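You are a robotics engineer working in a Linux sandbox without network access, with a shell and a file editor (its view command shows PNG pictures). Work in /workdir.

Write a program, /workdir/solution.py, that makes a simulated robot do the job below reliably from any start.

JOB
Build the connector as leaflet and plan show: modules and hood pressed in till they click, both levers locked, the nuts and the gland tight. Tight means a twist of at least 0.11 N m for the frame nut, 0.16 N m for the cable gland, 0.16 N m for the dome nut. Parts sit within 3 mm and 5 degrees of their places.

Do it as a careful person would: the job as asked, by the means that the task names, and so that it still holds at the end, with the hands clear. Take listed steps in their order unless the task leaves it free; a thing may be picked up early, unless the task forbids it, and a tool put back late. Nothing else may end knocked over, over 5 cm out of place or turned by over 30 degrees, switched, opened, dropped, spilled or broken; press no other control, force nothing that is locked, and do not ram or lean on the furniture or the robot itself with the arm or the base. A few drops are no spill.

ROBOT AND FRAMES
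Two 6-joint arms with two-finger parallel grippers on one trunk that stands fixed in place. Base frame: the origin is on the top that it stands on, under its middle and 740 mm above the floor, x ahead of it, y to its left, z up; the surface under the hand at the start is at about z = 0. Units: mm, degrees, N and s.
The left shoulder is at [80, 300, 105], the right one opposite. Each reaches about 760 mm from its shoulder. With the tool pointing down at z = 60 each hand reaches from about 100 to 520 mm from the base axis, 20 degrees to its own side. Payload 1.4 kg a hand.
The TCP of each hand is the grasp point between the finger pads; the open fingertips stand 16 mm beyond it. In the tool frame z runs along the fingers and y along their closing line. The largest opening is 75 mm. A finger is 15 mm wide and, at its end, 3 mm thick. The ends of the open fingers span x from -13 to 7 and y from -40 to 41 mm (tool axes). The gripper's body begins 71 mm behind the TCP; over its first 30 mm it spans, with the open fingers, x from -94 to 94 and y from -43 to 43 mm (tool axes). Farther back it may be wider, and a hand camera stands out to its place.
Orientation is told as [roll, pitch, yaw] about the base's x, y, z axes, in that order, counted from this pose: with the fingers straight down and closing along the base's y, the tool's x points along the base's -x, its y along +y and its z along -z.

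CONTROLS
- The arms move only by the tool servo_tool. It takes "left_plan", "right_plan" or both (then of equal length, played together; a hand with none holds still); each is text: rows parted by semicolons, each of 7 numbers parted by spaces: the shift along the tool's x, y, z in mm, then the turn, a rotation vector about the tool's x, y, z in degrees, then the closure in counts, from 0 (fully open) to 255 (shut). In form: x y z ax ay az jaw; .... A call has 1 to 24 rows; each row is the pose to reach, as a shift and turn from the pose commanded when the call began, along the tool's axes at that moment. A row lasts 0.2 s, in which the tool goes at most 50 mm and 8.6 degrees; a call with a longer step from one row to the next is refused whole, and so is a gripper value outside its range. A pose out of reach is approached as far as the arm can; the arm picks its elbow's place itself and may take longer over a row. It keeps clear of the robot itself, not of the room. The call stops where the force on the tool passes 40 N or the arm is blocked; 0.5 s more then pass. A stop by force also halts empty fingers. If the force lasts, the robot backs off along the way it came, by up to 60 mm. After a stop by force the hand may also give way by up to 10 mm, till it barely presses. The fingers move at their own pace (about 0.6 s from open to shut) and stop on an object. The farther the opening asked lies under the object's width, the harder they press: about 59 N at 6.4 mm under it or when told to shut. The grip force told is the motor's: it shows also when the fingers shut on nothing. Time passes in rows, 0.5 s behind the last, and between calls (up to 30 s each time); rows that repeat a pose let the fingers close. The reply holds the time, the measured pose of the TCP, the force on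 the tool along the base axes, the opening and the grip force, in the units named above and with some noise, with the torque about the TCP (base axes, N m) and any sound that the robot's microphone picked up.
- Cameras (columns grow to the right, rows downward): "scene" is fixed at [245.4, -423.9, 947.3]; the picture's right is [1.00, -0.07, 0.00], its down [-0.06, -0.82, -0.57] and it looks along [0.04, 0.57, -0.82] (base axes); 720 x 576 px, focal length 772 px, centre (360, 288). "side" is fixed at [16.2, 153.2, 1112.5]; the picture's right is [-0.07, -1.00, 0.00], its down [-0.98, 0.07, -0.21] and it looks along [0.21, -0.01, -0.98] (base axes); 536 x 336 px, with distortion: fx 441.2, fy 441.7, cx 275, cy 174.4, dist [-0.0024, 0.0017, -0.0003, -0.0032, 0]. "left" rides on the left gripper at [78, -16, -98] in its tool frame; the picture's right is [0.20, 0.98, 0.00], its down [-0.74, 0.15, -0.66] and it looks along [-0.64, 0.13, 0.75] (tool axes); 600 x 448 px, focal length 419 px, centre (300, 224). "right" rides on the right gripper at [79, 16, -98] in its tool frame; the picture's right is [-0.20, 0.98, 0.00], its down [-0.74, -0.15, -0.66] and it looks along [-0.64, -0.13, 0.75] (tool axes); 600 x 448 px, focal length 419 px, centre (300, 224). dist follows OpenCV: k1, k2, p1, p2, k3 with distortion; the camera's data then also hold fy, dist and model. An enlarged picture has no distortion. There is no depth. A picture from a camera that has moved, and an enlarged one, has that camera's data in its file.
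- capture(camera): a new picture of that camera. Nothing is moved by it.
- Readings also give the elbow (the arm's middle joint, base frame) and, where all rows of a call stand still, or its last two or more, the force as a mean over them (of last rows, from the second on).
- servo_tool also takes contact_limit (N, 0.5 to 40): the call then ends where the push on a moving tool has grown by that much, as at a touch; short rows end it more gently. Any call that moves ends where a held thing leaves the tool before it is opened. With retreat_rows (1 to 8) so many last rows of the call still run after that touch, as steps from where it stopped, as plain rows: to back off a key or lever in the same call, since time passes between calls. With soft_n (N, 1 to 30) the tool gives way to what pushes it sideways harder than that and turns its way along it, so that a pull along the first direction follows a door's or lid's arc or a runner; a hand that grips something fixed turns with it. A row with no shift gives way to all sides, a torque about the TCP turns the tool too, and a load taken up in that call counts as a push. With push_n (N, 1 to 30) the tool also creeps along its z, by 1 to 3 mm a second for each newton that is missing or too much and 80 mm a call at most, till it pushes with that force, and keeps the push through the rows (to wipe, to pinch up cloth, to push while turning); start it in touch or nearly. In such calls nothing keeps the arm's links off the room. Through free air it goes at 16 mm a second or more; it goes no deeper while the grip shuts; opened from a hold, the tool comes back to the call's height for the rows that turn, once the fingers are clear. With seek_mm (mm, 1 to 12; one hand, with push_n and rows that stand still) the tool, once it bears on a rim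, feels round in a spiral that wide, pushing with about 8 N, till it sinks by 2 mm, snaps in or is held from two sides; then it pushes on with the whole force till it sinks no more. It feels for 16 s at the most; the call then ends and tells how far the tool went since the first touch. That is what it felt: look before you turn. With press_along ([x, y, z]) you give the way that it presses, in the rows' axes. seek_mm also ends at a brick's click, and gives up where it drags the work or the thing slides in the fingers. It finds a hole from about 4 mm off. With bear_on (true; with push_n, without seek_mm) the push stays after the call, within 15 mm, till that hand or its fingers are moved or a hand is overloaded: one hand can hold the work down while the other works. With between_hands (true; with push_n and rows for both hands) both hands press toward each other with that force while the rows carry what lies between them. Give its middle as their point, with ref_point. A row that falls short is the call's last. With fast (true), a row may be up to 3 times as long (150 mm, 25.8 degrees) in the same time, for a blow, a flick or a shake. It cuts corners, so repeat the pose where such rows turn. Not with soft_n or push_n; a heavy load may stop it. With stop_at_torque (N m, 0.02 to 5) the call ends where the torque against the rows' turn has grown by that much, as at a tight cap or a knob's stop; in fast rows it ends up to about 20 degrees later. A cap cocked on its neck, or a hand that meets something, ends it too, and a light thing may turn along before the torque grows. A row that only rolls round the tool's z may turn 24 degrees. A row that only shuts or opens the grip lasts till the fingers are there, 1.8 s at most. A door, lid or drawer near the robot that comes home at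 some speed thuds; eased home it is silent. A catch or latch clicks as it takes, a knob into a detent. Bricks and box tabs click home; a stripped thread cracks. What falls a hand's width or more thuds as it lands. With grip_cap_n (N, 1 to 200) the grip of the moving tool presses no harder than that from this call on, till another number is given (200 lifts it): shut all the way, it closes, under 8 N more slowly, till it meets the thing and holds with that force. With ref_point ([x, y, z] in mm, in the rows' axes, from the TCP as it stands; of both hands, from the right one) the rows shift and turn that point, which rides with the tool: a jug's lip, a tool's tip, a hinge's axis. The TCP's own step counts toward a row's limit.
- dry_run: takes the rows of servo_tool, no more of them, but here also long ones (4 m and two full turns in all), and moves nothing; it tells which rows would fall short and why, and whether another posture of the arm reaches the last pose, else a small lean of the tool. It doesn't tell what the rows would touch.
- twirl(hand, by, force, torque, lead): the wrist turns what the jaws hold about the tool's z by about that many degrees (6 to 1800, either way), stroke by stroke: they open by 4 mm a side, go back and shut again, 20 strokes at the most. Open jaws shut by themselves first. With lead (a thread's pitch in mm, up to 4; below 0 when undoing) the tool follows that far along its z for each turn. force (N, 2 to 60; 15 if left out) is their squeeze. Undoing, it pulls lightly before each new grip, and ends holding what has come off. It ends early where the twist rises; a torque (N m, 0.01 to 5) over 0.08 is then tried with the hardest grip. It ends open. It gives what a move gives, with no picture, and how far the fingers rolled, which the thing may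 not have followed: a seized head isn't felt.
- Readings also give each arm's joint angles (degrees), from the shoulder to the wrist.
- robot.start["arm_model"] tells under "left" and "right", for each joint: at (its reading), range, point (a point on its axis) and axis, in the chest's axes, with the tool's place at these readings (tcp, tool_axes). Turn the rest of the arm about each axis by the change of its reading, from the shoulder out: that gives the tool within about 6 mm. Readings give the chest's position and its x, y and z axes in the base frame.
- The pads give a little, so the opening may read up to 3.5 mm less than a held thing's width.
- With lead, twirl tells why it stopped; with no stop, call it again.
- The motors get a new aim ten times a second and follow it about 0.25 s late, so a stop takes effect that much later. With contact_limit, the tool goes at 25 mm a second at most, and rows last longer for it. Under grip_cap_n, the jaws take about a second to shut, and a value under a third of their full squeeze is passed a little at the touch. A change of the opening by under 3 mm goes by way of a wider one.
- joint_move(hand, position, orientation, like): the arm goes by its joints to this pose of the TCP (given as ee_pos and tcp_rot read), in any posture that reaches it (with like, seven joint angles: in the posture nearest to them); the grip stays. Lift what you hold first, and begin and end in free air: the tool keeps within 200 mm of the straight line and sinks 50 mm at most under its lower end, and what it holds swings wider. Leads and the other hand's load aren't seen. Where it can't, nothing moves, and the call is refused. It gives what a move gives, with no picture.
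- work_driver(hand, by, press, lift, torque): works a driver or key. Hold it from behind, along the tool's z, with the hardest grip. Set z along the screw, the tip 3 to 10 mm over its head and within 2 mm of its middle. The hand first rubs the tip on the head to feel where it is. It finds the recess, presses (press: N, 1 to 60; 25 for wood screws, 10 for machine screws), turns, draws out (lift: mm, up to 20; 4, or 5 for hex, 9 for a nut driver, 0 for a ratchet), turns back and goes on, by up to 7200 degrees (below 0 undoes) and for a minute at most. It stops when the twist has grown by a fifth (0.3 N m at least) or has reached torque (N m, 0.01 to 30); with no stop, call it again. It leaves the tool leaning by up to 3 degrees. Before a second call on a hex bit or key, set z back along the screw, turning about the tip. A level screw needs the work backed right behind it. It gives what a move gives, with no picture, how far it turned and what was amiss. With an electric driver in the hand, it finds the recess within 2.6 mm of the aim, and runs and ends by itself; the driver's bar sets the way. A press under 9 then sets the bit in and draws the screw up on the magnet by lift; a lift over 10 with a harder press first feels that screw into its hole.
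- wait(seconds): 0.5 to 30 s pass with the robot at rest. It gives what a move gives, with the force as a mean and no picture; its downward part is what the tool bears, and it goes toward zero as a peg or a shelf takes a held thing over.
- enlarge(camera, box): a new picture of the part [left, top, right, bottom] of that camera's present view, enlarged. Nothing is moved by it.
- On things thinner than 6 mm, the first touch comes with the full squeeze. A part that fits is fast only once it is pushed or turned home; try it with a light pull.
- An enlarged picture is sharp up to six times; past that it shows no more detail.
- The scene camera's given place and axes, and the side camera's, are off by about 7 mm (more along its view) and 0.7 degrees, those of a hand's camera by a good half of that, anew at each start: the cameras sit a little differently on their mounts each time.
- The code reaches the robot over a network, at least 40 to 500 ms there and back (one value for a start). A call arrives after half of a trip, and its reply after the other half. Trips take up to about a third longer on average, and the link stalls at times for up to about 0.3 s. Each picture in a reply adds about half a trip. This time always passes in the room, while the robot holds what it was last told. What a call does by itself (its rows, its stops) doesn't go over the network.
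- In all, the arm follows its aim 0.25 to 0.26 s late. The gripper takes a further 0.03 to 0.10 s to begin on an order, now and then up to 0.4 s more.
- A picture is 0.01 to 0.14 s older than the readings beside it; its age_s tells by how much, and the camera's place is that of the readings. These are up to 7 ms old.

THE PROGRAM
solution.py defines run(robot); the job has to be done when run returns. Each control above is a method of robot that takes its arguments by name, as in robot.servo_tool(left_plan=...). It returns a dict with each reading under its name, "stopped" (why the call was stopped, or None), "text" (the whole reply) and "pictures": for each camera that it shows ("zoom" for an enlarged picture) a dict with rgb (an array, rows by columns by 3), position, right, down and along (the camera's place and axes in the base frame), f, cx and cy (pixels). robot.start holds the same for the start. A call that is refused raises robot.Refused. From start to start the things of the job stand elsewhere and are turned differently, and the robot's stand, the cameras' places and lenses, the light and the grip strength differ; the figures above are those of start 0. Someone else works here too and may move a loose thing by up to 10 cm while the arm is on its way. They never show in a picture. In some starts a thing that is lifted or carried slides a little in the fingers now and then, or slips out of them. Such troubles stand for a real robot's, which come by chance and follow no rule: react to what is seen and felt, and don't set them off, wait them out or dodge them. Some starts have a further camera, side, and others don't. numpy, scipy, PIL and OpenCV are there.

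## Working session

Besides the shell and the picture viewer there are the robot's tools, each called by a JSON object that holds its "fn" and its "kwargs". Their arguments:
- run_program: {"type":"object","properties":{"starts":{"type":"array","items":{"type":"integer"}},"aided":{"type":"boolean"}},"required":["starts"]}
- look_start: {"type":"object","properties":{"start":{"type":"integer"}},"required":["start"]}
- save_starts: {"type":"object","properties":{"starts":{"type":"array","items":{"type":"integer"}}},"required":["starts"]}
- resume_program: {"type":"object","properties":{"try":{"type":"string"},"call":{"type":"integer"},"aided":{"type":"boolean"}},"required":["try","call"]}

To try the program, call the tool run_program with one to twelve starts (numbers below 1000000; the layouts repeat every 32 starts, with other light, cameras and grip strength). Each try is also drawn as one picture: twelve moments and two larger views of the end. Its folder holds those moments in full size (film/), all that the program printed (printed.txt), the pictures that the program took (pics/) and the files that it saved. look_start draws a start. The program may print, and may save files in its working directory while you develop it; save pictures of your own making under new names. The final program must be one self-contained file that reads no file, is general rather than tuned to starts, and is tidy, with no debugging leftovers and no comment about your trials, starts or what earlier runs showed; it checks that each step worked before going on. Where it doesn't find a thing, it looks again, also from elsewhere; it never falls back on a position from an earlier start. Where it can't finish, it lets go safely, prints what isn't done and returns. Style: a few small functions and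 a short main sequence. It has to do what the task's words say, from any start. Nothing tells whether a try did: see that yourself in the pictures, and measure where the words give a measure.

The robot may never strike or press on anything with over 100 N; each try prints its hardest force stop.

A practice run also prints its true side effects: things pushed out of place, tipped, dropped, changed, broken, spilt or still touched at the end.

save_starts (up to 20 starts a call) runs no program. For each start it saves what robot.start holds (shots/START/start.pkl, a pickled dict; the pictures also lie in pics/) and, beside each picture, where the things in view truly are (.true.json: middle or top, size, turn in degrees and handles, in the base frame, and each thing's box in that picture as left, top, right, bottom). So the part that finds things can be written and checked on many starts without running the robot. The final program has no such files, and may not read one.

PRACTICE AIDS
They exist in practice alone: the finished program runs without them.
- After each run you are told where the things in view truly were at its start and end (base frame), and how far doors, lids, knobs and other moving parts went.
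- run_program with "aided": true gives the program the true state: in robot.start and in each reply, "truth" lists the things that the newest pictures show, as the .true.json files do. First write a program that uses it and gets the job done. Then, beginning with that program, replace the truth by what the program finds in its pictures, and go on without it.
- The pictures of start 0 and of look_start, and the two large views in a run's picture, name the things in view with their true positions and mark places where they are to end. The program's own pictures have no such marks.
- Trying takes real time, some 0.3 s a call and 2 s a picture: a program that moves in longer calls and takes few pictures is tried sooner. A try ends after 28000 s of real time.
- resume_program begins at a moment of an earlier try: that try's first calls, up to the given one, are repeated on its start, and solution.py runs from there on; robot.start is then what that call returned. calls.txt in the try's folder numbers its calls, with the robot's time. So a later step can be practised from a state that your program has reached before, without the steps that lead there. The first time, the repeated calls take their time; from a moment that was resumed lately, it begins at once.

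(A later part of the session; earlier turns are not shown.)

```bash
cd /workdir; cat src/a_geometry.py src/b_view.py src/c_shapes.py
```

```text
"""Build the modular connector with two arms and their hand cameras.

Every part is found by fitting its edges in the pictures. The same fits, on the fixed base, correct
the arms' readings. Poses are 4 x 4 matrices in the robot's frame; units are mm, degrees and N.
"""
import math
from collections import namedtuple
from functools import cached_property, lru_cache
from itertools import product

import cv2
import numpy as np
from numpy.linalg import inv, norm
from scipy.spatial import ConvexHull
from scipy.spatial.distance import cdist


class Trouble(Exception):
    """A step did not work."""


# ---------------------------------------------------------------- geometry

def pose(x=0, y=0, z=0, rx=0, ry=0, rz=0):
    """A shift and a rotation vector as a matrix."""
    angle = math.hypot(rx, ry, rz) or 1e-12
    a, b, c = float(rx) / angle, float(ry) / angle, float(rz) / angle
    s, k = math.sin(math.radians(angle)), 1 - math.cos(math.radians(angle))
    return np.array([(1 - k * (b * b + c * c), k * a * b - s * c, k * a * c + s * b, x),
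                     (k * a * b + s * c, 1 - k * (a * a + c * c), k * b * c - s * a, y),
                     (k * a * c - s * b, k * b * c + s * a, 1 - k * (a * a + b * b), z), (0, 0, 0, 1.0)])


def gap(A, B):
    """The shift and rotation vector that lead from A to B, in A's axes."""
    D = inv(A) @ B
    axis = np.array([D[2, 1] - D[1, 2], D[0, 2] - D[2, 0], D[1, 0] - D[0, 1]]) / 2
    sine = math.hypot(*axis) or 1e-12
    angle = math.atan2(sine, D.trace() / 2 - 1)
    turn = cv2.Rodrigues(D[:3, :3])[0].ravel() if angle > 3 else axis * angle / sine
    return np.concatenate([D[:3, 3], np.degrees(turn)])


def apply(T, points):
    return np.asarray(points, float) @ T[:3, :3].T + T[:3, 3]


def unit(v):
    return v / norm(v, axis=-1, keepdims=True)


def about(point, turn):
    """The motion that turns by a rotation vector about a point."""
    return pose(*point, *turn) @ pose(*-np.asarray(point, float))


def carry(T):
    """The matrix that takes a small shift and turn from T's axes to the outer ones."""
    A = np.zeros((6, 6))
    A[:3, :3] = A[3:, 3:] = T[:3, :3]
    x, y, z = np.radians(T[:3, 3])
    A[:3, 3:] = np.array([(0, -z, y), (z, 0, -x), (-y, x, 0)]) @ T[:3, :3]
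    return A


def heading(T):
    return np.degrees(np.arctan2(T[1, 0], T[0, 0]))


def upright(T, z=0):
    """The pose on a level surface that is nearest to T."""
    return pose(T[0, 3], T[1, 3], z, rz=heading(T))


def ranked(entries):
    """The entries by their first item, the highest first."""
    return sorted(entries, key=lambda entry: -entry[0])


def rect(x, y, z, at=(0, 0)):
    return np.array([[at[0] + i * x / 2, at[1] + j * y / 2, z] for i, j in ((1, 1), (-1, 1), (-1, -1), (1, -1))])


def ring(d, z, at=(0, 0), n=24):
    a = np.arange(n) * 2 * np.pi / n
    return np.c_[at[0] + d / 2 * np.cos(a), at[1] + d / 2 * np.sin(a), np.full(n, z)]


def box(x, y, z0, z1, at=(0, 0)):
    return np.r_[rect(x, y, z0, at), rect(x, y, z1, at)]


def rod(d, z0, z1, at=(0, 0), n=24):
    return np.r_[ring(d, z0, at, n), ring(d, z1, at, n)]


class Shape:
    """Convex solids and flat marks, with points along their edges; plain solids have no such points."""

    def __init__(self, solids=(), marks=(), plain=(), step=2.0):
        self.solids = [np.asarray(points, float) for points in (*solids, *plain)]
        hulls = [ConvexHull(points) for points in self.solids]
        self.planes = [np.unique(hull.equations.round(5), axis=0) for hull in hulls]
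        lines = []
        for hull in hulls[:len(solids)]:
            for i, neighbours in enumerate(hull.neighbors):
                for j in neighbours[neighbours > i]:
                    n1, n2 = hull.equations[[i, j], :3]
                    if n1 @ n2 < 0.9999:
                        ends = hull.points[np.intersect1d(hull.simplices[i], hull.simplices[j])]
                        lines.append((*ends, n1, n2, n1 @ n2 < 0.85))
        for points in marks:
            n = unit(np.cross(points[1] - points[0], points[2] - points[1]))
            lines += [(a, b, n, n, True) for a, b in zip(points, np.roll(points, -1, 0))]
        rows = [np.zeros((0, 13))]
        for a, b, n1, n2, sharp in lines:
            count = max(1, round(norm(b - a) / step))
            along = (np.arange(count)[:, None] + 0.5) / count
            rows.append(np.c_[a + (b - a) * along, np.tile(np.r_[unit(b - a), n1, n2, sharp], (count, 1))])
        self.edges = np.vstack(rows)  # point, direction, both faces' normals, sharp or not

    def plus(self, other, T):
        """This shape with another one set at T."""
        both, edges = Shape(), other.edges.copy()
        edges[:, :12] = (edges[:, :12].reshape(-1, 3) @ T[:3, :3].T).reshape(-1, 12)
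        edges[:, :3] += T[:3, 3]
        both.solids = self.solids + [apply(T, points) for points in other.solids]
        both.planes = self.planes + [planes @ inv(T) for planes in other.planes]
        both.edges = np.vstack([self.edges, edges])
        return both

    @cached_property
    def bounds(self):
        """A ball around each solid: middles and radii."""
        middles = np.reshape([points.mean(0) for points in self.solids], (-1, 3))
        return middles, np.array([cdist([m], points).max() for m, points in zip(middles, self.solids)])

    def distance(self, points, most=120):
        """How far the points lie outside the shape, at least; no more than most is told."""
        middles, radii = self.bounds
        near = [self.planes[k] for k in np.flatnonzero(cdist(middles, points).min(1) - radii < most)]
        planes = np.vstack([(0, 0, 0, most), *near])
        starts = np.cumsum([0, 1] + [len(faces) for faces in near])[:-1]
        return np.maximum.reduceat(planes[:, :3] @ points.T + planes[:, 3:], starts).min(0)

    def hides(self, eye, points):
        hidden, (middles, radii) = np.zeros(len(points), bool), self.bounds
        ahead = (middles - eye) @ unit(points - eye).T
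        passes = ((middles - eye) ** 2).sum(1)[:, None] - ahead ** 2 < radii[:, None] ** 2
        for k in np.flatnonzero(passes.any(1)):
            planes, rays = self.planes[k], np.flatnonzero(passes[k])
            a = planes[:, :3] @ points[rays].T + planes[:, 3:] + 0.05
            b = (planes[:, :3] @ eye + planes[:, 3] + 0.05)[:, None]
            t = a / (a - b + 1e-12)
            enter = np.where(a > 0, np.where(b > 0, 9, t), 0).max(0)
            hidden[rays] |= enter < np.where((b > 0) & (a <= 0), t, 1).min(0)
        return hidden

    def outline(self, eye):
        """The edge points that show from the eye."""
        edges = self.edges
        sight = unit(eye - edges[:, :3])
        f1, f2 = (sight * edges[:, 6:9]).sum(1), (sight * edges[:, 9:12]).sum(1)
        edges = edges[np.where(edges[:, 12] > 0, np.maximum(f1, f2) > 0.12, f1 * f2 < 0)]
        return edges[~self.hides(eye, edges[:, :3])]


# ---------------------------------------------------------------- pictures

class View:
    """A hand camera's picture, with the camera's pose and the shapes that hide parts of it."""

    def __init__(self, picture, camera):
        self.rgb, self.f, self.camera = picture['rgb'], picture['f'], camera
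        self.centre = np.array([picture['cx'], picture['cy']]) - 0.5
        self.size = np.array(self.rgb.shape[1::-1])
        self.tone = cv2.GaussianBlur(np.sqrt(self.rgb.astype(np.float32) * 255), (0, 0), 0.8)
        self.free = np.ones(self.rgb.shape[:2], bool)
        self.hiders = Shape()

    @property
    def eye(self):
        return self.camera[:3, 3]

    def shrunk(self, by):
        """The same view with fewer pixels."""
        cx, cy = (self.centre + 0.5) / by
        small = cv2.resize(self.rgb, None, fx=1 / by, fy=1 / by, interpolation=cv2.INTER_AREA)
        view = View({'rgb': small, 'f': self.f / by, 'cx': cx, 'cy': cy}, self.camera)
        view.free, view.hiders = cv2.resize(np.uint8(self.free), view.size) > 0, self.hiders
        return view

    def pixels(self, points):
        p = (points - self.eye) @ self.camera[:3, :3]
        return p[..., :2] / np.maximum(p[..., 2:], 1) * self.f + self.centre

    def ground(self, pixel, z=0):
        """Where a pixel's ray reaches the height z."""
        ray = self.camera[:3, :3] @ (*(pixel - self.centre), self.f)
        return self.eye + ray * (z - self.eye[2]) / min(ray[2], -10)

    def cover(self, shape, T=np.eye(4), grow=0):
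        """The pixels that a shape covers."""
        mask, seen = np.zeros(self.free.shape, np.uint8), inv(self.camera) @ T
        for solid in shape.solids:
            p = apply(seen, solid)
            ahead, behind = p[p[:, 2] > 30], p[p[:, 2] <= 30, None]
            if len(ahead):
                cuts = ahead + (behind - ahead) * (30 - ahead[:, 2:]) / (behind - ahead)[..., 2:]
                p = np.vstack([ahead, *cuts])
                corners = (p[:, :2] / p[:, 2:] * self.f + self.centre).clip(-9000, 9000)
                cv2.fillConvexPoly(mask, cv2.convexHull(corners.round().astype(np.int32)), 1)
        return cv2.dilate(mask, np.ones((2 * grow + 1,) * 2, np.uint8)) > 0

    def edges(self, shape, T):
        """The shape's edge points that no solid hides."""
        edges = shape.outline(apply(inv(T), self.eye))
        return edges[~self.hiders.hides(self.eye, apply(T, edges[:, :3]))]

    def samples(self, edges, T):
        """Those of the edge points that are in the picture: as they are, as pixels, and the normals there."""
        points = apply(T, edges[:, :3])
        at = self.pixels(points)
        along = self.pixels(points + 0.1 * edges[:, 3:6] @ T[:3, :3].T) - at
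        ok = (at > 3).all(1) & (at < self.size - 4).all(1)
        ok &= norm(along, axis=1) * norm(points - self.eye, axis=1) / self.f > 0.02
        ok[ok] = self.free[at[ok, 1].astype(int), at[ok, 0].astype(int)]
        return edges[ok, :3], at[ok], unit(along[ok])[:, ::-1] * [1, -1]

    def match(self, at, normals, reach):
        """How far along each normal the picture's nearest clear edge lies, and how sure that is."""
        steps = np.arange(-reach - 2, reach + 3)
        line = at[:, None] + steps[None, :, None] * normals[:, None]
        aside = (normals[:, ::-1] * [1, -1])[:, None]
        tones = sum(cv2.remap(self.tone, np.float32(line + side * aside), None, cv2.INTER_LINEAR,
                              borderMode=cv2.BORDER_REPLICATE) for side in (-1.2, 0, 1.2))
        slope = np.sqrt((tones[:, 2:] - tones[:, :-2]) ** 2 @ np.ones(3)) / 6
        a, b, c = slope[:, :-2], slope[:, 1:-1], slope[:, 2:]
        merit = ((b >= a) & (b > c)) * b / (b + 8) * np.exp(-0.7 * (steps[2:-2] / reach) ** 2)
        best = np.arange(len(at)), merit.argmax(1)
        a, b, c = a[best], b[best], c[best]
        offset = best[1] - reach + np.clip(0.5 * (a - c) / np.minimum(a - 2 * b + c, -1e-6), -0.5, 0.5)
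        return offset, np.where(merit[best] > 0, b * b / (b * b + 25), 0)

    @cached_property
    def slopes(self):
        """The products of the picture's slopes: xx, xy and yy."""
        gx, gy = (cv2.Sobel(self.tone, -1, i, 1 - i, scale=1 / 8) for i in (1, 0))
        return [square @ np.ones(3, np.float32) for square in (gx * gx, gx * gy, gy * gy)]

    @cached_property
    def edge_maps(self):
        """How strong an edge there is near each pixel, for twelve directions."""
        xx, xy, yy = self.slopes
        power, spread = (xx + yy) / (xx + yy + 30) * self.free, cv2.magnitude(xx - yy, 2 * xy) + 1e-6
        cosine, sine, maps = (xx - yy) / spread, 2 * xy / spread, []
        for k in range(12):
            facing = cv2.addWeighted(cosine, math.cos(k * math.pi / 6) / 2, sine, math.sin(k * math.pi / 6) / 2, 0.5)
            maps.append(cv2.GaussianBlur(cv2.dilate(power * cv2.pow(facing, 8), np.ones((3, 3))), (0, 0), 1.2))
        return np.array(maps)

    def slide(self, shape, T, reach, plane=np.eye(4)):
        """Shift the shape along the plane's x and y, by reach at most, till its edges fit best; give score and pose."""
        points, _, normals = self.samples(self.edges(shape, T), T)
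        if len(points) < 10:
            return 0, T
        keep = np.linspace(0, len(points) - 1, min(len(points), 100)).astype(int)
        bins = np.int32(np.round(np.arctan2(normals[keep, 1], normals[keep, 0]) * 12 / np.pi)) % 12
        steps = np.linspace(-reach, reach, int(0.7 * reach * self.f / norm(T[:3, 3] - self.eye)) | 3)
        shifts = np.stack(np.meshgrid(steps, steps), -1).reshape(-1, 2) @ plane[:3, :2].T
        x, y, z = np.float32(shifts @ self.camera[:3, :3]).T[..., None] + np.float32(
            apply(inv(self.camera) @ T, points[keep])).T[:, None]
        u, v = (np.int32(w / z * np.float32(self.f) + np.float32(c + 0.5)).clip(0, n - 1)
                for w, c, n in zip((x, y), self.centre, self.size.tolist()))
        scores = self.edge_maps.take((bins * self.size[1] + v) * self.size[0] + u).mean(1)
        return scores.max(), pose(*shifts[scores.argmax()]) @ T

    def fit(self, shape, T, prior, reaches=(8, 6, 4, 3, 2, 2), home=None):
        """Fit the shape's edges, held to home (else T) by the information matrix prior.

        Gives the pose, the share of the edges that were found and the picture's information on the pose.
        """
        home = T if home is None else home
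        for turn, reach in enumerate(reaches):
            if turn % 3 == 0:
                edges = self.edges(shape, T)
            points, at, normals = self.samples(edges, T)
            if len(points) < 10:
                return T, 0, np.zeros((6, 6))
            offset, sure = self.match(at, normals, reach)
            seen = inv(self.camera) @ T
            p = apply(seen, points)
            shift = np.column_stack([normals, -(normals * p[:, :2]).sum(1) / p[:, 2]]) * self.f / p[:, 2:] @ seen[:3, :3]
            J, x, pull = np.hstack([shift, np.radians(np.cross(points, shift))]), np.zeros(6), prior @ gap(home, T)
            for _ in range(4):
                weight = sure / (1 + ((offset - J @ x) / (0.3 * reach)) ** 2) ** 2 / (0.7 * reach) ** 2
                info = J.T * weight @ J
                x = np.linalg.solve(info + prior, J.T * weight @ offset - pull)
            T = T @ pose(*x)
        return T, (sure * np.exp(-((offset - J @ x) / 1.2) ** 2)).sum() / (len(offset) + 5), info


def detail(image):
    """An image without its grain and its slow shading."""
    return cv2.GaussianBlur(np.float32(image), (0, 0), 0.8) - cv2.GaussianBlur(np.float32(image), (0, 0), 2.5)


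def leeway(sigmas, T=np.eye(4)):
    """The information matrix for a pose T whose shifts and turns, in the outer axes, have these spreads."""
    turn = np.zeros((6, 6))
    turn[:3, :3] = turn[3:, 3:] = T[:3, :3]
    return turn.T / np.square(sigmas) @ turn


# ---------------------------------------------------------------- the things, each in its own frame

def lever_shape():
    """The open lever at the base's left end, in the base's frame: two cheeks with hooks, and the bar."""
    plate = ((39.3, 42), (46, 35.5), (97.7, 32), (101, 42), (84.5, 62.5), (70, 65.7), (43.5, 48))
    hook = ((70, 65.7), (59.7, 74.3), (63.5, 77), (84.5, 62.5))
    bar = ((103.5, 27.5), (110, 36.5), (96, 46.5), (89.5, 37.5))
    cheeks = [[(i * x, y, z) for x in (28, 30) for y, z in outline] for i in SIDES for outline in (plate, hook)]
    return Shape([*cheeks, [(29 * i, y, z) for i in SIDES for y, z in bar]])


def lever_pose(side, raised):
    return pose(rz=90 - 90 * side) @ about((0, 45, 42), (raised, 0, 0))


def base_shape(left=0, right=0):
    """The base with its levers raised by so much."""
    return BASE.plus(LEVER, lever_pose(1, left)).plus(LEVER, lever_pose(-1, right))


def board_shape(width, run, height, depth):
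    """A leaning board, from the middle of its front foot."""
    face = np.array([(0, width / 2, 0), (0, -width / 2, 0), (run, -width / 2, height), (run, width / 2, height)])
    return Shape(marks=[face], plain=[np.r_[face, rect(1, width, 0, (depth, 0))]], step=6)


SIDES = (1, -1)
SLOTS = 17 * (np.arange(6) - 2.5)
STUD = 63.6
PLATE, HOLDER_SIZE = (108.7, 239.3, 8), (200, 60, 17.5)
BASE = Shape([box(108.7, 239.3, 0, 8), box(41.7, 147.9, 58, 65.5),
              *[rod(9.8, 8, 8.8, (i * 44, j * 108.9), 16) for i, j in product(SIDES, SIDES)],
              *[rod(4, 65.5, 81.5, (0, j * STUD), 12) for j in SIDES]],
             [rect(13.7, 59.7, 8, (-43, 0)), rect(38, 107, 65.5), rect(48.5, 154.2, 58)],
             [box(48.5, 154.2, 8, 58)], step=3)
LEVER = lever_shape()
HOUSING = Shape(plain=[box(61, 170, 8, 78), box(61, 220, 27, 62), box(15, 62, 7, 8, (-43, 0))])  # the base but its plate
FEET = Shape(plain=[box(76, 205, 0, 3, (60, 300 * side)) for side in SIDES])
HOLDER = Shape([box(200, 60, 0, 17.5)], [rect(16.9, 33, 17.5, (32 * k, 0)) for k in np.arange(6) - 2.5], step=3)
LEAFLET, PLAN = board_shape(420, 135, 265, 193), board_shape(270, 90, 179, 143)
FRAME = Shape([box(36.7, 102.2, 0, 22), *[box(19.6, 21.1, 11, 13.5, (0, j * 61.65)) for j in SIDES]],
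              [*[rect(32.4, 16, 22, (0, y)) for y in SLOTS], *[ring(7, 13.5, (0, j * STUD), 12) for j in SIDES]])
NUT = Shape([rod(14, 0.4, 12.1), rod(16.4, 12.1, 25.1)],
            [ring(7.85, 26.1, n=16), ring(14.3, 26.1), ring(7.85, 0, n=16)[::-1]], step=1.5)
HOOD = Shape([box(50.2, 154, 0, 59.5), rod(39.2, 59.5, 64.5),
              *[apply(pose(0, j * 45, 13.4, ry=90 * i), rod(5.3, 25.1, 30.5, n=12)) for i, j in product(SIDES, SIDES)]],
             [ring(24.7, 64.5)], step=3)
GLAND = Shape([rod(23, 0, 7.4), apply(pose(rz=30), rod(36.5, 7.4, 18.7, n=6)), rod(27.05, 18.7, 30)],
              [ring(25.2, 31.1), ring(21.1, 31.1), ring(19.15, 30), ring(19.15, 0)[::-1]])
BUNG = Shape([rod(17.9, 0.6, 20.4), rod(13.05, 20.4, 39)], step=1.5)
DOME = Shape([rod(35.9, 0.6, 15), np.r_[ring(33.3, 19), ring(24.2, 22.1)]],
             [ring(15.2, 22.1), ring(27, 0)[::-1]], [rod(33.1, 15, 19)])
TABLE = Shape(plain=[box(3000, 3000, -200, 0)])
MAST = Shape(plain=[rod(108, 0, 68, n=12), rod(80, 68, 120, n=12), np.r_[ring(60, 120, n=8), ring(60, 650, (-150, 0), 8)]])
WALLS = Shape(plain=[box(100, 3000, 0, 1200, (500, 0)), box(3000, 100, 0, 1200, (0, -720))])  # in the base's frame


class Kind:
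    """A sort of part. It looks the same after a turn by period about its axis.

    Each grip is a width and a pose, along whose y the pads close; the first is the best. At the height clear
    above its seat the part touches nothing yet, and at the height release the fingers let it go.
    """

    def __init__(self, name, shape, colour, period, grips, clear, release):
        self.name, self.shape, self.colour, self.period, self.grips = name, shape, colour, period, grips
        self.clear, self.release = clear, release
        self.spins = np.array([pose(rz=a) for a in range(0, 360, 180 if period == 180 else 30)])
        self.corners = np.vstack(shape.solids)
        self.middle = np.array([0, 0, self.corners[:, 2].max() / 2])
        self.radius = norm(self.corners - self.middle, axis=1).max()
        self.rests = [self.laid(turn) for turn in (pose(), pose(ry=90), pose(rx=180), pose(rz=90) @ pose(rx=90))]
        self.rests = self.rests[:4 if period == 180 else 3]
        self.twins = np.array([about(self.middle, (180, 0, 0))])  # poses that are easily mistaken for the true one
        if name == 'frame':
            self.twins = np.array([pose(y=y) for y in (-34, -17, 17, 34)])
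        self.patterns = []  # how the contacts on its top look, if it has any
        self.slants = [self.laid(turn) for turn in (pose(ry=20), pose(rx=20), pose(ry=45), pose(ry=68))]

    def laid(self, turn):
        """The part turned so, on the level z = 0, with its middle over the origin."""
        x, y, _ = apply(turn, self.middle)
        return pose(-x, -y, -apply(turn, self.corners)[:, 2].min()) @ turn


def module_kind(name, colour, diameters, contacts):
    """A sort of module, whose contacts are rings with these inner and outer diameters."""
    rings = [ring(d, 35.8, at, 8 if d < 5 else 14) for d in diameters for at in contacts]
    grips = [(30.6, pose(z=26)), (14, pose(z=26, rz=90)), (30.6, pose(z=14)),
             *[(35.8, pose(3, 0, 18, rx=90 * side)) for side in SIDES]]
    kind = Kind(name, Shape([box(14.1, 30.6, 0, 35.8)], rings, step=1.5), colour, 180, grips, 39, 11)
    zones = np.digitize(2 * norm(MODULE_TOP[..., None, :2] - contacts, axis=-1).min(-1), diameters)
    kind.patterns = [detail(zones == k)[4:-4, 4:-4] for k in (0, 1)]
    return kind


MODULE_TOP = np.dstack(np.meshgrid(np.linspace(-7, 7, 29), np.linspace(-15, 15, 61), 35.8))
KINDS = {kind.name: kind for kind in (
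    Kind('hood', HOOD, 'grey', 180, [(50.2, pose(0, y, 36, rz=90)) for y in (0, 20, -20)], 41, 1),
    Kind('frame', FRAME, 'grey', 180, [(36.7, pose(0, y, 16, rz=90)) for y in (0, 25, -25)], 19, 3.5),
    Kind('bung', BUNG, 'red', 1, [(12.8, pose(z=33)), (17.9, pose(z=12))], 25, 3),
    Kind('frame nut', NUT, 'brass', 1, [(16, pose(z=17))], 16, 5),
    module_kind('air module', 'blue', (7.6, 9.3), [(0, 6.54 * j) for j in SIDES]),
    module_kind('signal module', 'beige', (2.3, 4.1), [(3.62 * i, 4.36 * (j - 2.5)) for i in SIDES for j in range(6)]),
    module_kind('power module', 'black', (6, 7.85), [(0, 8.7 * j) for j in (-1, 0, 1)]),
    Kind('dome nut', DOME, 'black', 1, [(36, pose(z=13))], 33, 4),
    Kind('gland', GLAND, 'silver', 60, [(27, pose(z=29)), (34, pose(z=13))], 12, 3.8))}

# A finger's sections, from the tip back: z, least x, inner y and outer y (from the pad's face).
FINGER = np.array([(14.5, -5.9, 0, 2.8), (-12.4, -29.2, 0.8, 7.6), (-45, -58.9, 3, 21.2), (-66, -94, 3, 37)])


def finger_section(z, side, opening, count=2):
    back, inner, outer = (np.interp(-z, -FINGER[:, 0], FINGER[:, k]) for k in (1, 2, 3))
    return [(x, side * (opening / 2 + y), z) for x in np.linspace(back, 6.3, count) for y in (inner, outer)]


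@lru_cache(64)
def finger_shape(opening):
    """Both fingers and the body behind them, in the tool's frame; only the outline of their front parts is used for fits."""
    pieces = [finger_section(a, side, opening) + finger_section(b, side, opening)
              for a, b in zip(FINGER[:, 0], FINGER[1:, 0]) for side in SIDES]
    shape = Shape(pieces[:4], plain=[*pieces[4:], box(106, 100, -95, -66, (-41, 0))], step=1.5)
    shape.edges = shape.edges[(np.abs(shape.edges[:, 5]) > 0.1) | (shape.edges[:, 2] > 10)] * np.r_[np.ones(12), 0]
    return shape


@lru_cache(64)
def hand_balls(opening, side):
    """Balls (x, y, z, radius) that fill the fingers, the gripper's body and the camera, in the tool's frame."""
    fingers = [(*p, 0) for z in (16, 10, 3, -4, -12, -21, -32, -45, -55, -66) for i in SIDES
               for p in finger_section(z, i, opening, 3 + int((16 - z) / 10))]
    body = [(x, y, -84, 14) for x in range(-82, 9, 18) for y in (-31, -10, 10, 31)]
    camera = [(x, -16 * side, -104, 25 if x > 70 else 14) for x in (5, 30, 55, 80)]
    return np.array(fingers + body + camera + [(-44, 0, z, 38) for z in (-115, -145)], float)
```

```bash
cd /workdir; cat src/d_arm.py src/e_bench.py
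```

```text
# ---------------------------------------------------------------- the arms

DOWN = np.diag([-1.0, 1, -1, 1])  # the tool with its fingers straight down
LIMITS = np.array([(-148, 173), (-88, 118), (20, 175), (-88, 88), (25, 155), (-118, 118)], float)
FOREARM = np.hypot(245, 60)
ERRORS = np.array([5, 5, 5, 1, 1, 1] + [2.5] * 6)  # spreads of the errors in an arm's foot and joints
STIFFNESS = np.array([80, 80, 80, 10, 10, 10]) * 1000  # of the joints, in N mm for a radian
SAG = np.array([0.8, 1.8, 1.8, 1.2, 1.2, 1.2])  # the most by which free joints lag behind their command


def link_frames(side, q):
    """Each joint's frame and the tool's, as the motors tell them."""
    frames = [pose(60, 300 * side, 64.1, rz=-side * q[0])]
    for step in (pose(20, 0, 40.9, ry=q[1]), pose(z=264, ry=q[2] - 90), pose(245, 0, 60, ry=q[3] - 90),
                 pose(z=-74, rx=side * (q[4] - 90)), pose(z=-35.3, rz=side * q[5]), pose(-44, 0, -131) @ DOWN):
        frames.append(frames[-1] @ step)
    return frames


def joint_angles(side, T):
    """The joint angles at which the motors tell the pose T; not a number where it is out of reach."""
    wrist = apply(T, (-44, 0, -166.3)) - (60, 300 * side, 105)
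    azimuth = np.degrees(np.arctan2(wrist[1], wrist[0]))
    M = pose(rz=-azimuth) @ T @ DOWN
    pitch, lean, roll = np.arctan2(M[0, 2], M[2, 2]), -np.arcsin(M[1, 2].clip(-1, 1)), np.arctan2(M[1, 0], M[1, 1])
    r, z = np.hypot(*wrist[:2]) - 20 + 74 * np.sin(pitch), wrist[2] + 74 * np.cos(pitch)
    d = np.hypot(r, z)
    if not 20 < d < 264 + FOREARM:
        return np.full(6, np.nan)
    shoulder = np.arctan2(r, z) - np.arccos((264 ** 2 + d * d - FOREARM ** 2) / (528 * d))
    elbow = np.pi - np.arccos((264 ** 2 + FOREARM ** 2 - d * d) / (528 * FOREARM)) + np.arctan2(60, 245)
    return np.r_[-side * azimuth, np.degrees(
        [shoulder, elbow, pitch + np.pi - shoulder - elbow, np.pi / 2 + side * lean, side * roll])]


def spare(q):
    """How far the joints stay from their limits, and the wrist from the first axis; below zero where that fails."""
    if np.isnan(q[0]):
        return -99
    outward = 20 + np.sin(np.radians(np.cumsum(q[1:4]) - (0, 13.76, 0))) @ (264, FOREARM, 74)
    return min((q - LIMITS[:, 0]).min(), (LIMITS[:, 1] - q).min(), outward / 4 - 15)


def camera_pose(picture):
    T = np.eye(4)
    u, _, v = np.linalg.svd(np.array([picture[key] for key in ('right', 'down', 'along')]).T)
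    T[:3] = np.c_[u @ v, picture['position']]
    return T


class Arm:
    """One arm, driven in true poses: its readings are corrected by the errors that calibration finds."""

    def __init__(self, robot, name):
        self.robot, self.name, self.side = robot, name, 1 if name == 'left' else -1
        self.errors = 0 * ERRORS
        self.jaw = 0
        self.load = None  # the part in the fingers
        self.table = None  # the table's colour in this arm's camera, once the arm is calibrated
        self.sounds, self.stopped = '', None
        self.read(robot.start)
        self.aim = self.q  # the joint positions last commanded
        self.lens = robot.start['pictures'][name]
        self.mount = inv(self.told) @ camera_pose(self.lens)  # the camera in the tool's frame

    def read(self, reply):
        self.reply, self.sounds = reply, self.sounds + (reply.get('heard') or '')
        roll, pitch, yaw = self.reading('tcp_rot')
        self.told = pose(*self.reading('ee_pos'), rz=yaw) @ pose(ry=pitch) @ pose(rx=roll) @ DOWN
        fine, coarse = joint_angles(self.side, self.told), np.delete(self.reading('joint angles'), 2)
        self.q = fine if np.abs(fine - coarse).max() < 5 else coarse
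        self.opening, self.force = self.reading('grip_width'), np.array(self.reading('contact_force'))
        return reply

    def reading(self, name):
        return self.reply[f'{self.name}_{name}']

    def foot(self):
        place = pose(60, 300 * self.side)
        return place @ pose(*self.errors[:6]) @ inv(place)

    def frames(self, q):
        return self.foot() @ link_frames(self.side, q + self.errors[6:])

    def tool(self, q=None):
        return self.frames(self.q if q is None else q)[-1]

    def effects(self, q):
        """How each of the errors shifts and turns the camera, in its own axes."""
        frames = self.frames(q)
        back = inv(frames[-1] @ self.mount)
        axes = ((5, -self.side), (4, 1), (4, 1), (4, 1), (3, self.side), (5, self.side))
        joints = [sign * carry(back @ frame)[:, k] for frame, (k, sign) in zip(frames, axes)]
        return np.column_stack([carry(back @ self.foot() @ pose(60, 300 * self.side)), *joints])

    def joints(self, T):
        return joint_angles(self.side, inv(self.foot()) @ T) - self.errors[6:]

    def balls(self, q, opening=None):
        """Balls that fill the hand, and others that fill the arm's links."""
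        frames = self.frames(q)
        hand = hand_balls(round(self.opening if opening is None else opening), self.side)
        corners = frames[[0, 1, 2, 3, 4], :3, 3]
        links = np.vstack([np.linspace(a, b, n) for a, b, n in zip(corners, corners[1:], (2, 8, 8, 3))])
        return np.c_[apply(frames[-1], hand[:, :3]), hand[:, 3]], np.c_[links, np.full(len(links), 45)]

    def anchor(self):
        """Command the pose that the tool is at, which ends any push."""
        self.aim, now = self.q, self.reading
        self.read(self.robot.joint_move(hand=self.name, position=now('ee_pos'), orientation=now('tcp_rot'),
                                        like=now('joint angles')))

    def plan(self, path):
        """The rows for a path of joint positions, as the robot's controls take them."""
        origin = link_frames(self.side, self.aim)[-1]
        steps = [gap(origin, link_frames(self.side, q)[-1]) for q in path]
        return {self.name + '_plan': ';'.join(' '.join(f'{v:.3f}' for v in step) + f' {self.jaw}' for step in steps)}

    def drive(self, path, **options):
        """Command the joint positions, one a row; tell whether the last was reached without a stop."""
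        for first in range(0, len(path), 24):
            reply = self.read(self.robot.servo_tool(**self.plan(path[first:][:24]), **options))
            self.aim, self.stopped = path[first:][:24][-1], reply['stopped']
            note('drive', len(path[first:][:24]), options, self.told[:3, 3], self.force, self.opening, extras(reply))
            short = self.stopped or 'out of reach' in reply['text']
            if short or 'push_n' in options:
                self.anchor()
            if short:
                return False
        return True

    def follow(self, corners, speed=220, **options):
        """Move through the joint positions, starting and ending gently."""
        fine = np.vstack([np.linspace(a, b, 1 + 40 // len(corners) + 1) for a, b in zip([self.aim, *corners], corners)])
        poses = [link_frames(self.side, q)[-1] for q in fine]
        steps = [gap(a, b) for a, b in zip(poses, poses[1:])]
        rows = np.cumsum([0] + [max(norm(step[:3]) / speed * 5, norm(step[3:]) / 8, 1e-6) for step in steps])
        paces = np.ones(int(rows[-1]) + 1)
        if len(paces) > 3:
            paces = np.r_[0.3, 0.7, paces[2:], 0.7, 0.3]
        done = np.cumsum(paces) / paces.sum() * rows[-1]
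        return self.drive(np.array([np.interp(done, rows, joint) for joint in fine.T]).T, **options)

    def trace(self, poses, speed=100, **options):
        """Move the tool through the poses, making up for what it now lags behind its command."""
        path = np.array([self.joints(T) for T in poses])
        if min(map(spare, path)) < min(0, spare(self.q)) - 4:
            raise Trouble(f'the {self.name} arm cannot reach a pose')
        return self.follow(np.clip(path + np.clip(self.aim - self.q, -SAG, SAG), *LIMITS.T), speed, **options)

    def press(self, T, force):
        """Go to T and back, commanding as much beyond it as makes the fingertips push straight down."""
        before, q = self.aim, self.joints(T)
        heights = np.array([apply(self.tool(q + step), (0, 0, 14))[2] for step in np.eye(7, 6)])
        beyond = force * np.degrees(np.degrees(heights[6] - heights[:6]) / STIFFNESS)
        self.follow([np.clip(q + before - self.q + beyond, *LIMITS.T)], 40)
        note('pressed', gap(T, self.tool()), self.force, self.sounds)
        self.follow([before], 80)

    def line(self, T, speed=100, **options):
        start = self.tool()
        step = gap(start, T)
        return self.trace([start @ pose(*step * k / 6) for k in range(1, 7)], speed, **options)

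    def settle(self, T, within=0.5, tries=5):
        """Move to T and take up what the joints' friction leaves."""
        for _ in range(tries):
            miss = gap(self.tool(), T)
            if norm(miss[:3]) < within and norm(miss[3:]) < 2 * within:
                break
            self.line(T)

    def set_jaws(self, opening, **options):
        self.jaw = int(np.clip(round(255 * (1 - opening / 75)), 0, 255))
        self.drive([self.aim], **options)

    def look(self, at=None, radius=0):
        """A picture from the hand's camera; with a point, enlarged to show so much around it."""
        zoom, f, centre = 1, self.lens['f'], np.array([self.lens['cx'], self.lens['cy']])
        if at is not None:
            point = apply(inv(self.tool() @ self.mount), at)
            zoom = np.clip(centre[1] * point[2] / (f * radius), 1, 4)
        if zoom > 1.2:
            half = centre / zoom
            middle = np.clip(point[:2] / point[2] * f + centre, half, 2 * centre - half)
            frame = np.r_[middle - half, middle + half].round().astype(int).tolist()
            picture = self.robot.enlarge(camera=self.name, box=frame)['pictures']['zoom']
        else:
            picture = self.robot.capture(camera=self.name)['pictures'][self.name]
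        view = View(picture, self.tool() @ self.mount)
        view.arm, view.q, view.tool = self, self.q, self.tool()
        view.free = ~view.cover(finger_shape(round(self.opening)), view.tool, 3)
        return view

    def fit_mount(self):
        """Find where the camera truly sits, from the fingers' outline at several openings; tell whether it worked."""
        home, views = inv(self.mount), []
        for opening in (75, 40, 14):
            self.set_jaws(opening)
            picture = self.robot.capture(camera=self.name)['pictures'][self.name]
            views.append((View(picture, np.eye(4)), finger_shape(self.opening)))
        T, shares = fit_fingers(views, home)
        note('mount', self.name, np.array(shares), gap(home, T))
        if min(shares) > 0.55:
            self.mount = inv(T)
        return min(shares) > 0.55


def fit_fingers(views, home):
    """The tool's pose before the camera, near home, and the share of the fingers' edges that fit in each view."""
    prior, shares = leeway([4, 4, 4, 0.3, 0.3, 0.3]), []
    small, fingers = views[0][0].shrunk(2), views[0][1]
    T = max((small.fit(fingers, pose(*shift) @ home, prior, (12, 8, 5, 3, 2), home)
             for shift in product((0, -5, 5), (0, -5, 5), (0, -6, 6))), key=lambda fit: fit[1])[0]
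    for view, fingers in views:
        T, share, info = view.fit(fingers, T, prior)
        prior = prior + 0.05 * info
        shares.append(share)
    return T, shares


# ---------------------------------------------------------------- the bench: what stands where, and free ways

HOVER = 45  # how far the tool stays behind a pose while it looks
RAISED = np.array([0, 5, 75, 87, 90, 0.0])
PARKED = np.array([0, -12, 62, 45, 90, 0.0])
UNSURVEYED = Shape(plain=[box(2000, 2000, 0, 80), np.r_[rect(400, 1400, 0, (340, 0)), rect(300, 1400, 285, (390, 0))]])


class Thing:
    def __init__(self, name, shape, place):
        self.name, self.shape, self.pose = name, shape, place


class Part(Thing):
    """A part of the job; its pose is None while it is not known where it lies."""

    def __init__(self, kind, place=None):
        super().__init__(kind.name, kind.shape, place)
        self.kind = kind
        self.last = None  # where it was before it got lost
        self.in_hand = None  # its pose in the tool's frame while it is held
        self.taken = None  # the tool's pose at which it was picked up
        self.seat = None  # its pose in the base's frame once it is built in


class Bench:
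    def __init__(self, robot):
        self.robot = robot
        self.arms = [Arm(robot, 'left'), Arm(robot, 'right')]
        self.busy = None  # the arm that is at work
        self.table, self.base, self.holder, self.unsurveyed = Thing('table', TABLE, pose()), None, None, None
        self.fixtures = [self.table]  # the things that are not to be moved
        self.parts = []  # the parts of the job, wherever they are
        self.raised = {1: 0, -1: 0}  # how far the left lever and the right one are raised
        self.shunned = []  # the arms and their postures at which the present step has failed
        self.barred = []  # those that the robot does not permit
        self.random = np.random.default_rng(0)

    def other(self, arm):
        return self.arms[arm is self.arms[0]]

    def able(self):
        """The arms that could be calibrated."""
        return [arm for arm in self.arms if arm.table is not None]

    def nearest(self):
        """The arm that stands nearest to the base."""
        return max(self.able(), key=lambda arm: arm.side * self.base.pose[1, 3])

    def heard(self, sound):
        return any(sound in arm.sounds for arm in self.arms)

    def listen(self):
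        """Forget the sounds that were heard so far."""
        for arm in self.arms:
            arm.sounds = ''

    def obstacles(self, *but):
        shape = MAST
        for thing in self.fixtures + self.parts:
            if thing not in but and thing.pose is not None and all(arm.load is not thing for arm in self.arms):
                shape = shape.plus(thing.shape, thing.pose)
        return shape

    def clearance(self, arm, q, obstacles, opening=None, other_q=None):
        """How far the arm stays from the obstacles, the other arm and its own upper arm."""
        hand, links = arm.balls(q, opening)
        balls = np.vstack([hand, links[6:] - (0, 0, 0, 8)])
        others = np.vstack(self.other(arm).balls(self.other(arm).q if other_q is None else other_q))[-51:]
        return min((obstacles.distance(balls[:, :3]) - balls[:, 3]).min(), ball_gap(balls, others) - 10,
                   ball_gap(hand, links[:9]) + 10)

    def way(self, arm, goal, margin=24):
        """Corners of a way by the joints to the goal that keeps the margin, but near its ends; or None."""
        obstacles = self.obstacles()

        def room(q):
            free = self.clearance(arm, q, obstacles)
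            if arm.load:
                corners = apply(arm.tool(q) @ arm.load.in_hand, np.vstack(arm.load.shape.solids))
                free = min(free, obstacles.distance(corners).min())
            return free

        def passable(a, b):
            count = int(np.abs((b - a) / [1.5, 2, 2, 3, 4, 5]).max()) + 2
            for q in self.random.permutation(np.linspace(a, b, count)):
                need = min(margin, *(free - 1 + 0.3 * norm(q - end) for end, free in ends))
                if spare(q) < min(0, spare(arm.q)) or room(q) < need:
                    return False
            return True

        def exits(q):
            """Ways out of a place: straight up where that is free, and on by raising the arm or else anyhow."""
            high = arm.joints(pose(z=50) @ arm.tool(q))
            stem = [q, high] if spare(high) > 0 and passable(q, high) else [q]
            ups = stem[-1] + np.outer((0, 6, 12, 20, 30, 45), (0, -1, -0.3, 0, 0, 0))
            ways = [[*stem, up] for up in ups if passable(stem[-1], up)]
            if len(ways) < 4:
                ways += [[q, on] for on in self.random.normal(q, 20, (40, 6)) if room(on) > room(q) and passable(q, on)]
            return [[q]] + ways

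        ends = [(q, room(q)) for q in (arm.q, goal)]
        if passable(arm.q, goal):
            return [goal]
        outs, ins = exits(arm.q), exits(goal)
        for k in range(120):
            out, back = (ways[min(k, len(ways) - 1) if k < 8 else self.random.integers(len(ways))] for ways in (outs, ins))
            via = [(out[-1] + back[-1] + 2 * RAISED) / 4 + self.random.normal(0, 20, 6)] if k >= 8 else []
            stops = [out[-1], *via, back[-1]]
            if all(passable(a, b) for a, b in zip(stops, stops[1:])):
                return [*out[1:], *via, *back[::-1]]

    def go(self, arm, goal):
        for _ in range(3):
            margin, corners = 24, self.way(arm, goal)
            while corners is None and margin > 4:
                margin /= 1.9
                corners = self.way(arm, goal, margin)
            if corners is None:
                break
            if arm.follow(corners, 60 + 7 * margin) and norm(gap(arm.tool(), arm.tool(goal))) < 20:
                return
            if arm.stopped:
                raise Trouble(f'the {arm.name} arm was stopped on its way')
            arm.anchor()
        raise Trouble(f'no free way for the {arm.name} arm')

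    def permits(self, arm, T):
        """Ask whether the robot, which guards against hitting itself, lets the tool come to T and a little farther in."""
        inward = unit(arm.foot()[:3, 3] + (60, 300 * arm.side, 0) - T[:3, 3])
        corners = [arm.aim, *(self.way(arm, arm.joints(T @ pose(z=-HOVER)), 3) or []), arm.joints(pose(*6 * inward) @ T)]
        path = np.vstack([np.linspace(a, b, 24 // len(corners) + 1)[1:] for a, b in zip(corners, corners[1:])])
        text = self.robot.dry_run(**arm.plan(path))['text']
        note('permits', len(corners), text[:150])
        if f' {len(path)} (' in text:
            self.barred.append((arm, arm.joints(T)))
        return f' {len(path)} (' not in text

    def call_up(self, arm):
        """Get the other arm out of this one's way."""
        self.busy = arm
        if np.abs(self.other(arm).q - PARKED).max() > 5:
            self.go(self.other(arm), PARKED)

    def viewpoints(self, arm, target, distances, slants=(0, 20, 40)):
        """Joint positions, free of obstacles, from which the camera sees the target past the fingers."""
        obstacles, aim = self.obstacles(), pose(rx=-12) @ inv(arm.mount)
        for distance, slant in product(distances, slants):
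            for azimuth, roll in product(range(0, 360, 45 if slant else 360), range(0, 360, 30)):
                eye = pose(*target, rz=azimuth) @ pose(ry=slant) @ pose(z=distance, rz=roll) @ DOWN
                q = arm.joints(eye @ aim)
                if spare(q) > 3 and self.clearance(arm, q, obstacles, other_q=PARKED) > 25:
                    yield q


def ball_gap(a, b):
    return (cdist(a[:, :3], b[:, :3]) - a[:, 3:] - b[:, 3]).min()


# ---------------------------------------------------------------- finding the base and calibrating on it

def blobs(mask, least):
    """The middles of a mask's patches, the largest first."""
    _, _, stats, middles = cv2.connectedComponentsWithStats(mask.astype(np.uint8))
    return [middles[k] for k in 1 + np.argsort(-stats[1:, 4]) if stats[k, 4] >= least]


def best_fit(view, shape, guesses, reach, sigmas, keep=3):
    """Slide each guess, fit the most likely ones and give the best as (pose, share, information)."""
    slid = sorted((view.slide(shape, T, reach) for T in guesses), key=lambda found: -found[0])
    fits = [view.fit(shape, T, leeway(sigmas, T), (8, 6, 4, 3, 3, 2, 2)) for _, T in slid[:keep]]
    return max(fits, key=lambda fit: fit[1], default=(None, 0, None))


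def spot_base(view):
    """The base's pose, if its yellow strip leads to a good fit."""
    r, g, b = np.moveaxis(view.rgb.astype(float), 2, 0)
    for middle in blobs((g > 1.7 * b + 15) & (g > 0.7 * r) & (r > g) & view.free, 80)[:4]:
        guesses = [pose(*view.ground(middle, 8)[:2], rz=yaw) @ pose(43) for yaw in range(-90, 91, 5)]
        T, share, _ = best_fit(view, BASE, guesses, 24, (20, 20, 20, 4, 4, 4), keep=5)
        note('base?', share, T[:3, 3], heading(T))
        if share > 0.5 and abs(T[2, 3]) < 45 and T[2, 2] > 0.97:
            return T


def find_base(bench):
    """Sweep both cameras over the middle of the table; the arms turn inward only, as a wall may be near."""
    for reach, turn, arm in product((5, 18, -8), (0, 25, 50), bench.arms):
        bench.call_up(arm)
        bench.go(arm, np.array([turn, reach, 83 - 0.7 * reach, 87, 58, 90]))
        T = spot_base(arm.look())
        if T is not None:
            return arm, T
    raise Trouble('the base was not found')


def varied(positions, count):
    """So many of the joint positions, as unlike each other as can be."""
    scaled = np.array(positions) / [25, 15, 15, 25, 20, 60]
    chosen = [0]
    while len(chosen) < min(count, len(positions)):
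        chosen.append(cdist(scaled, scaled[chosen]).min(1).argmax())
    return [positions[k] for k in chosen]


def adjust(arms, marks, sightings):
    """Find the arms' errors and the marks' places that agree best with all sightings of the marks."""
    count = len(ERRORS)
    for _ in range(6):
        A = np.diag(1 / np.r_[ERRORS, ERRORS, [30] * 3 * len(marks)] ** 2)
        b = -A @ np.r_[arms[0].errors, arms[1].errors, np.zeros(3 * len(marks))]
        for arm, q, mark, seen, info in sightings:
            camera = arm.tool(q) @ arm.mount
            miss, J = gap(camera, mark.pose @ inv(seen)), np.zeros((6, len(b)))
            J[:, count * arms.index(arm):][:, :count] = arm.effects(q)
            J[:, 2 * count + 3 * marks.index(mark):][:, :3] = -carry(inv(camera) @ mark.pose)[:, [0, 1, 5]]
            weighted = J.T @ info / np.sqrt(1 + miss @ info @ miss / 9)
            A, b = A + weighted @ J, b + weighted @ miss
        step = np.linalg.solve(A, b)
        for arm, change in zip(arms, step[:2 * count].reshape(2, -1)):
            arm.errors = arm.errors + change
        for mark, (x, y, yaw) in zip(marks, step[2 * count:].reshape(-1, 3)):
            mark.pose = mark.pose @ pose(x, y, rz=yaw)


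def sighting(view, mark, guess, reach):
    """Measure a mark from a view: where it lies before the camera, and how that is to be weighed."""
    guesses = [guess @ pose(rz=yaw) for yaw in (-6, -3, 0, 3, 6)]
    T, share, info = best_fit(view, mark.shape, guesses, reach, (reach, reach, reach, 4, 4, 4))
    note('sighting', view.arm.name, mark.name, view.q, share, T is not None and gap(guess, T))
    if share < 0.45:
        return []
    seen = inv(view.camera) @ T
    spread = carry(seen) @ inv(0.05 * info + leeway([30] * 6)) @ carry(seen).T + np.diag([0.5] * 3 + [0.15] * 3) ** 2
    return [(view.arm, view.q, mark, seen, inv(spread))]


def tour(bench, arm, marks):
    """Pictures of the marks from postures of the arm that are as unlike each other as can be."""
    bench.call_up(arm)
    for distances, slants in (((260, 350, 440), (0, 25, 45)), ((400, 500, 600), (45, 55, 65))):
        stands = [q for mark in marks for q in bench.viewpoints(arm, mark.pose[:3, 3], distances, slants)]
        if len(stands) > 30:
            break
    stands = varied([arm.q] + stands, 10)[1:]
    while stands:
        stands.sort(key=lambda q: np.abs(q - arm.q).max())
        corners = bench.way(arm, stands.pop(0))
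        if corners and arm.follow(corners):
            yield arm.look()


def calibrate(bench):
    """Find the base, then look at it and at the holder beside it with each arm; give the pictures taken."""
    for arm in bench.arms:
        for turn in (0, 25, 50):
            bench.go(arm, RAISED + (turn, 0, 0, 0, 0, turn))
            if arm.fit_mount():
                break
        arm.set_jaws(0)
    first, seen = find_base(bench)
    bench.base = Thing('base', base_shape(), upright(seen))
    bench.holder = Thing('holder', HOLDER, bench.base.pose @ pose(-20, -255, rz=90))
    bench.unsurveyed = Thing('unsurveyed', UNSURVEYED, bench.base.pose)
    marks, around = [bench.base, bench.holder], [Thing('walls', WALLS, bench.base.pose), bench.unsurveyed]
    bench.fixtures += marks + around
    views, sightings = [], sighting(first.look(), bench.base, seen, 10)
    for arm in (first, bench.other(first)):
        for view in tour(bench, arm, marks):
            show('cal', view)
            views.append(view)
            reach = 20 if sum(s[0] is arm for s in sightings) > 3 else 55
            for mark in marks:
                if len(view.samples(view.edges(mark.shape, mark.pose), mark.pose)[0]) > 130:
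                    sightings += sighting(view, mark, mark.pose, reach)
            adjust(bench.arms, marks, sightings)
            for thing in around:
                thing.pose = bench.base.pose
        if sum(s[0] is arm for s in sightings) > 4:
            arm.table = table_shade([view for view in views if view.arm is arm])
        note('calibrated', arm.name, sum(s[0] is arm for s in sightings), arm.errors, bench.base.pose[:3, 3])
    for view in views:
        view.camera = view.arm.tool(view.q) @ view.arm.mount
    return [view for view in views if view.arm in bench.able()]
```

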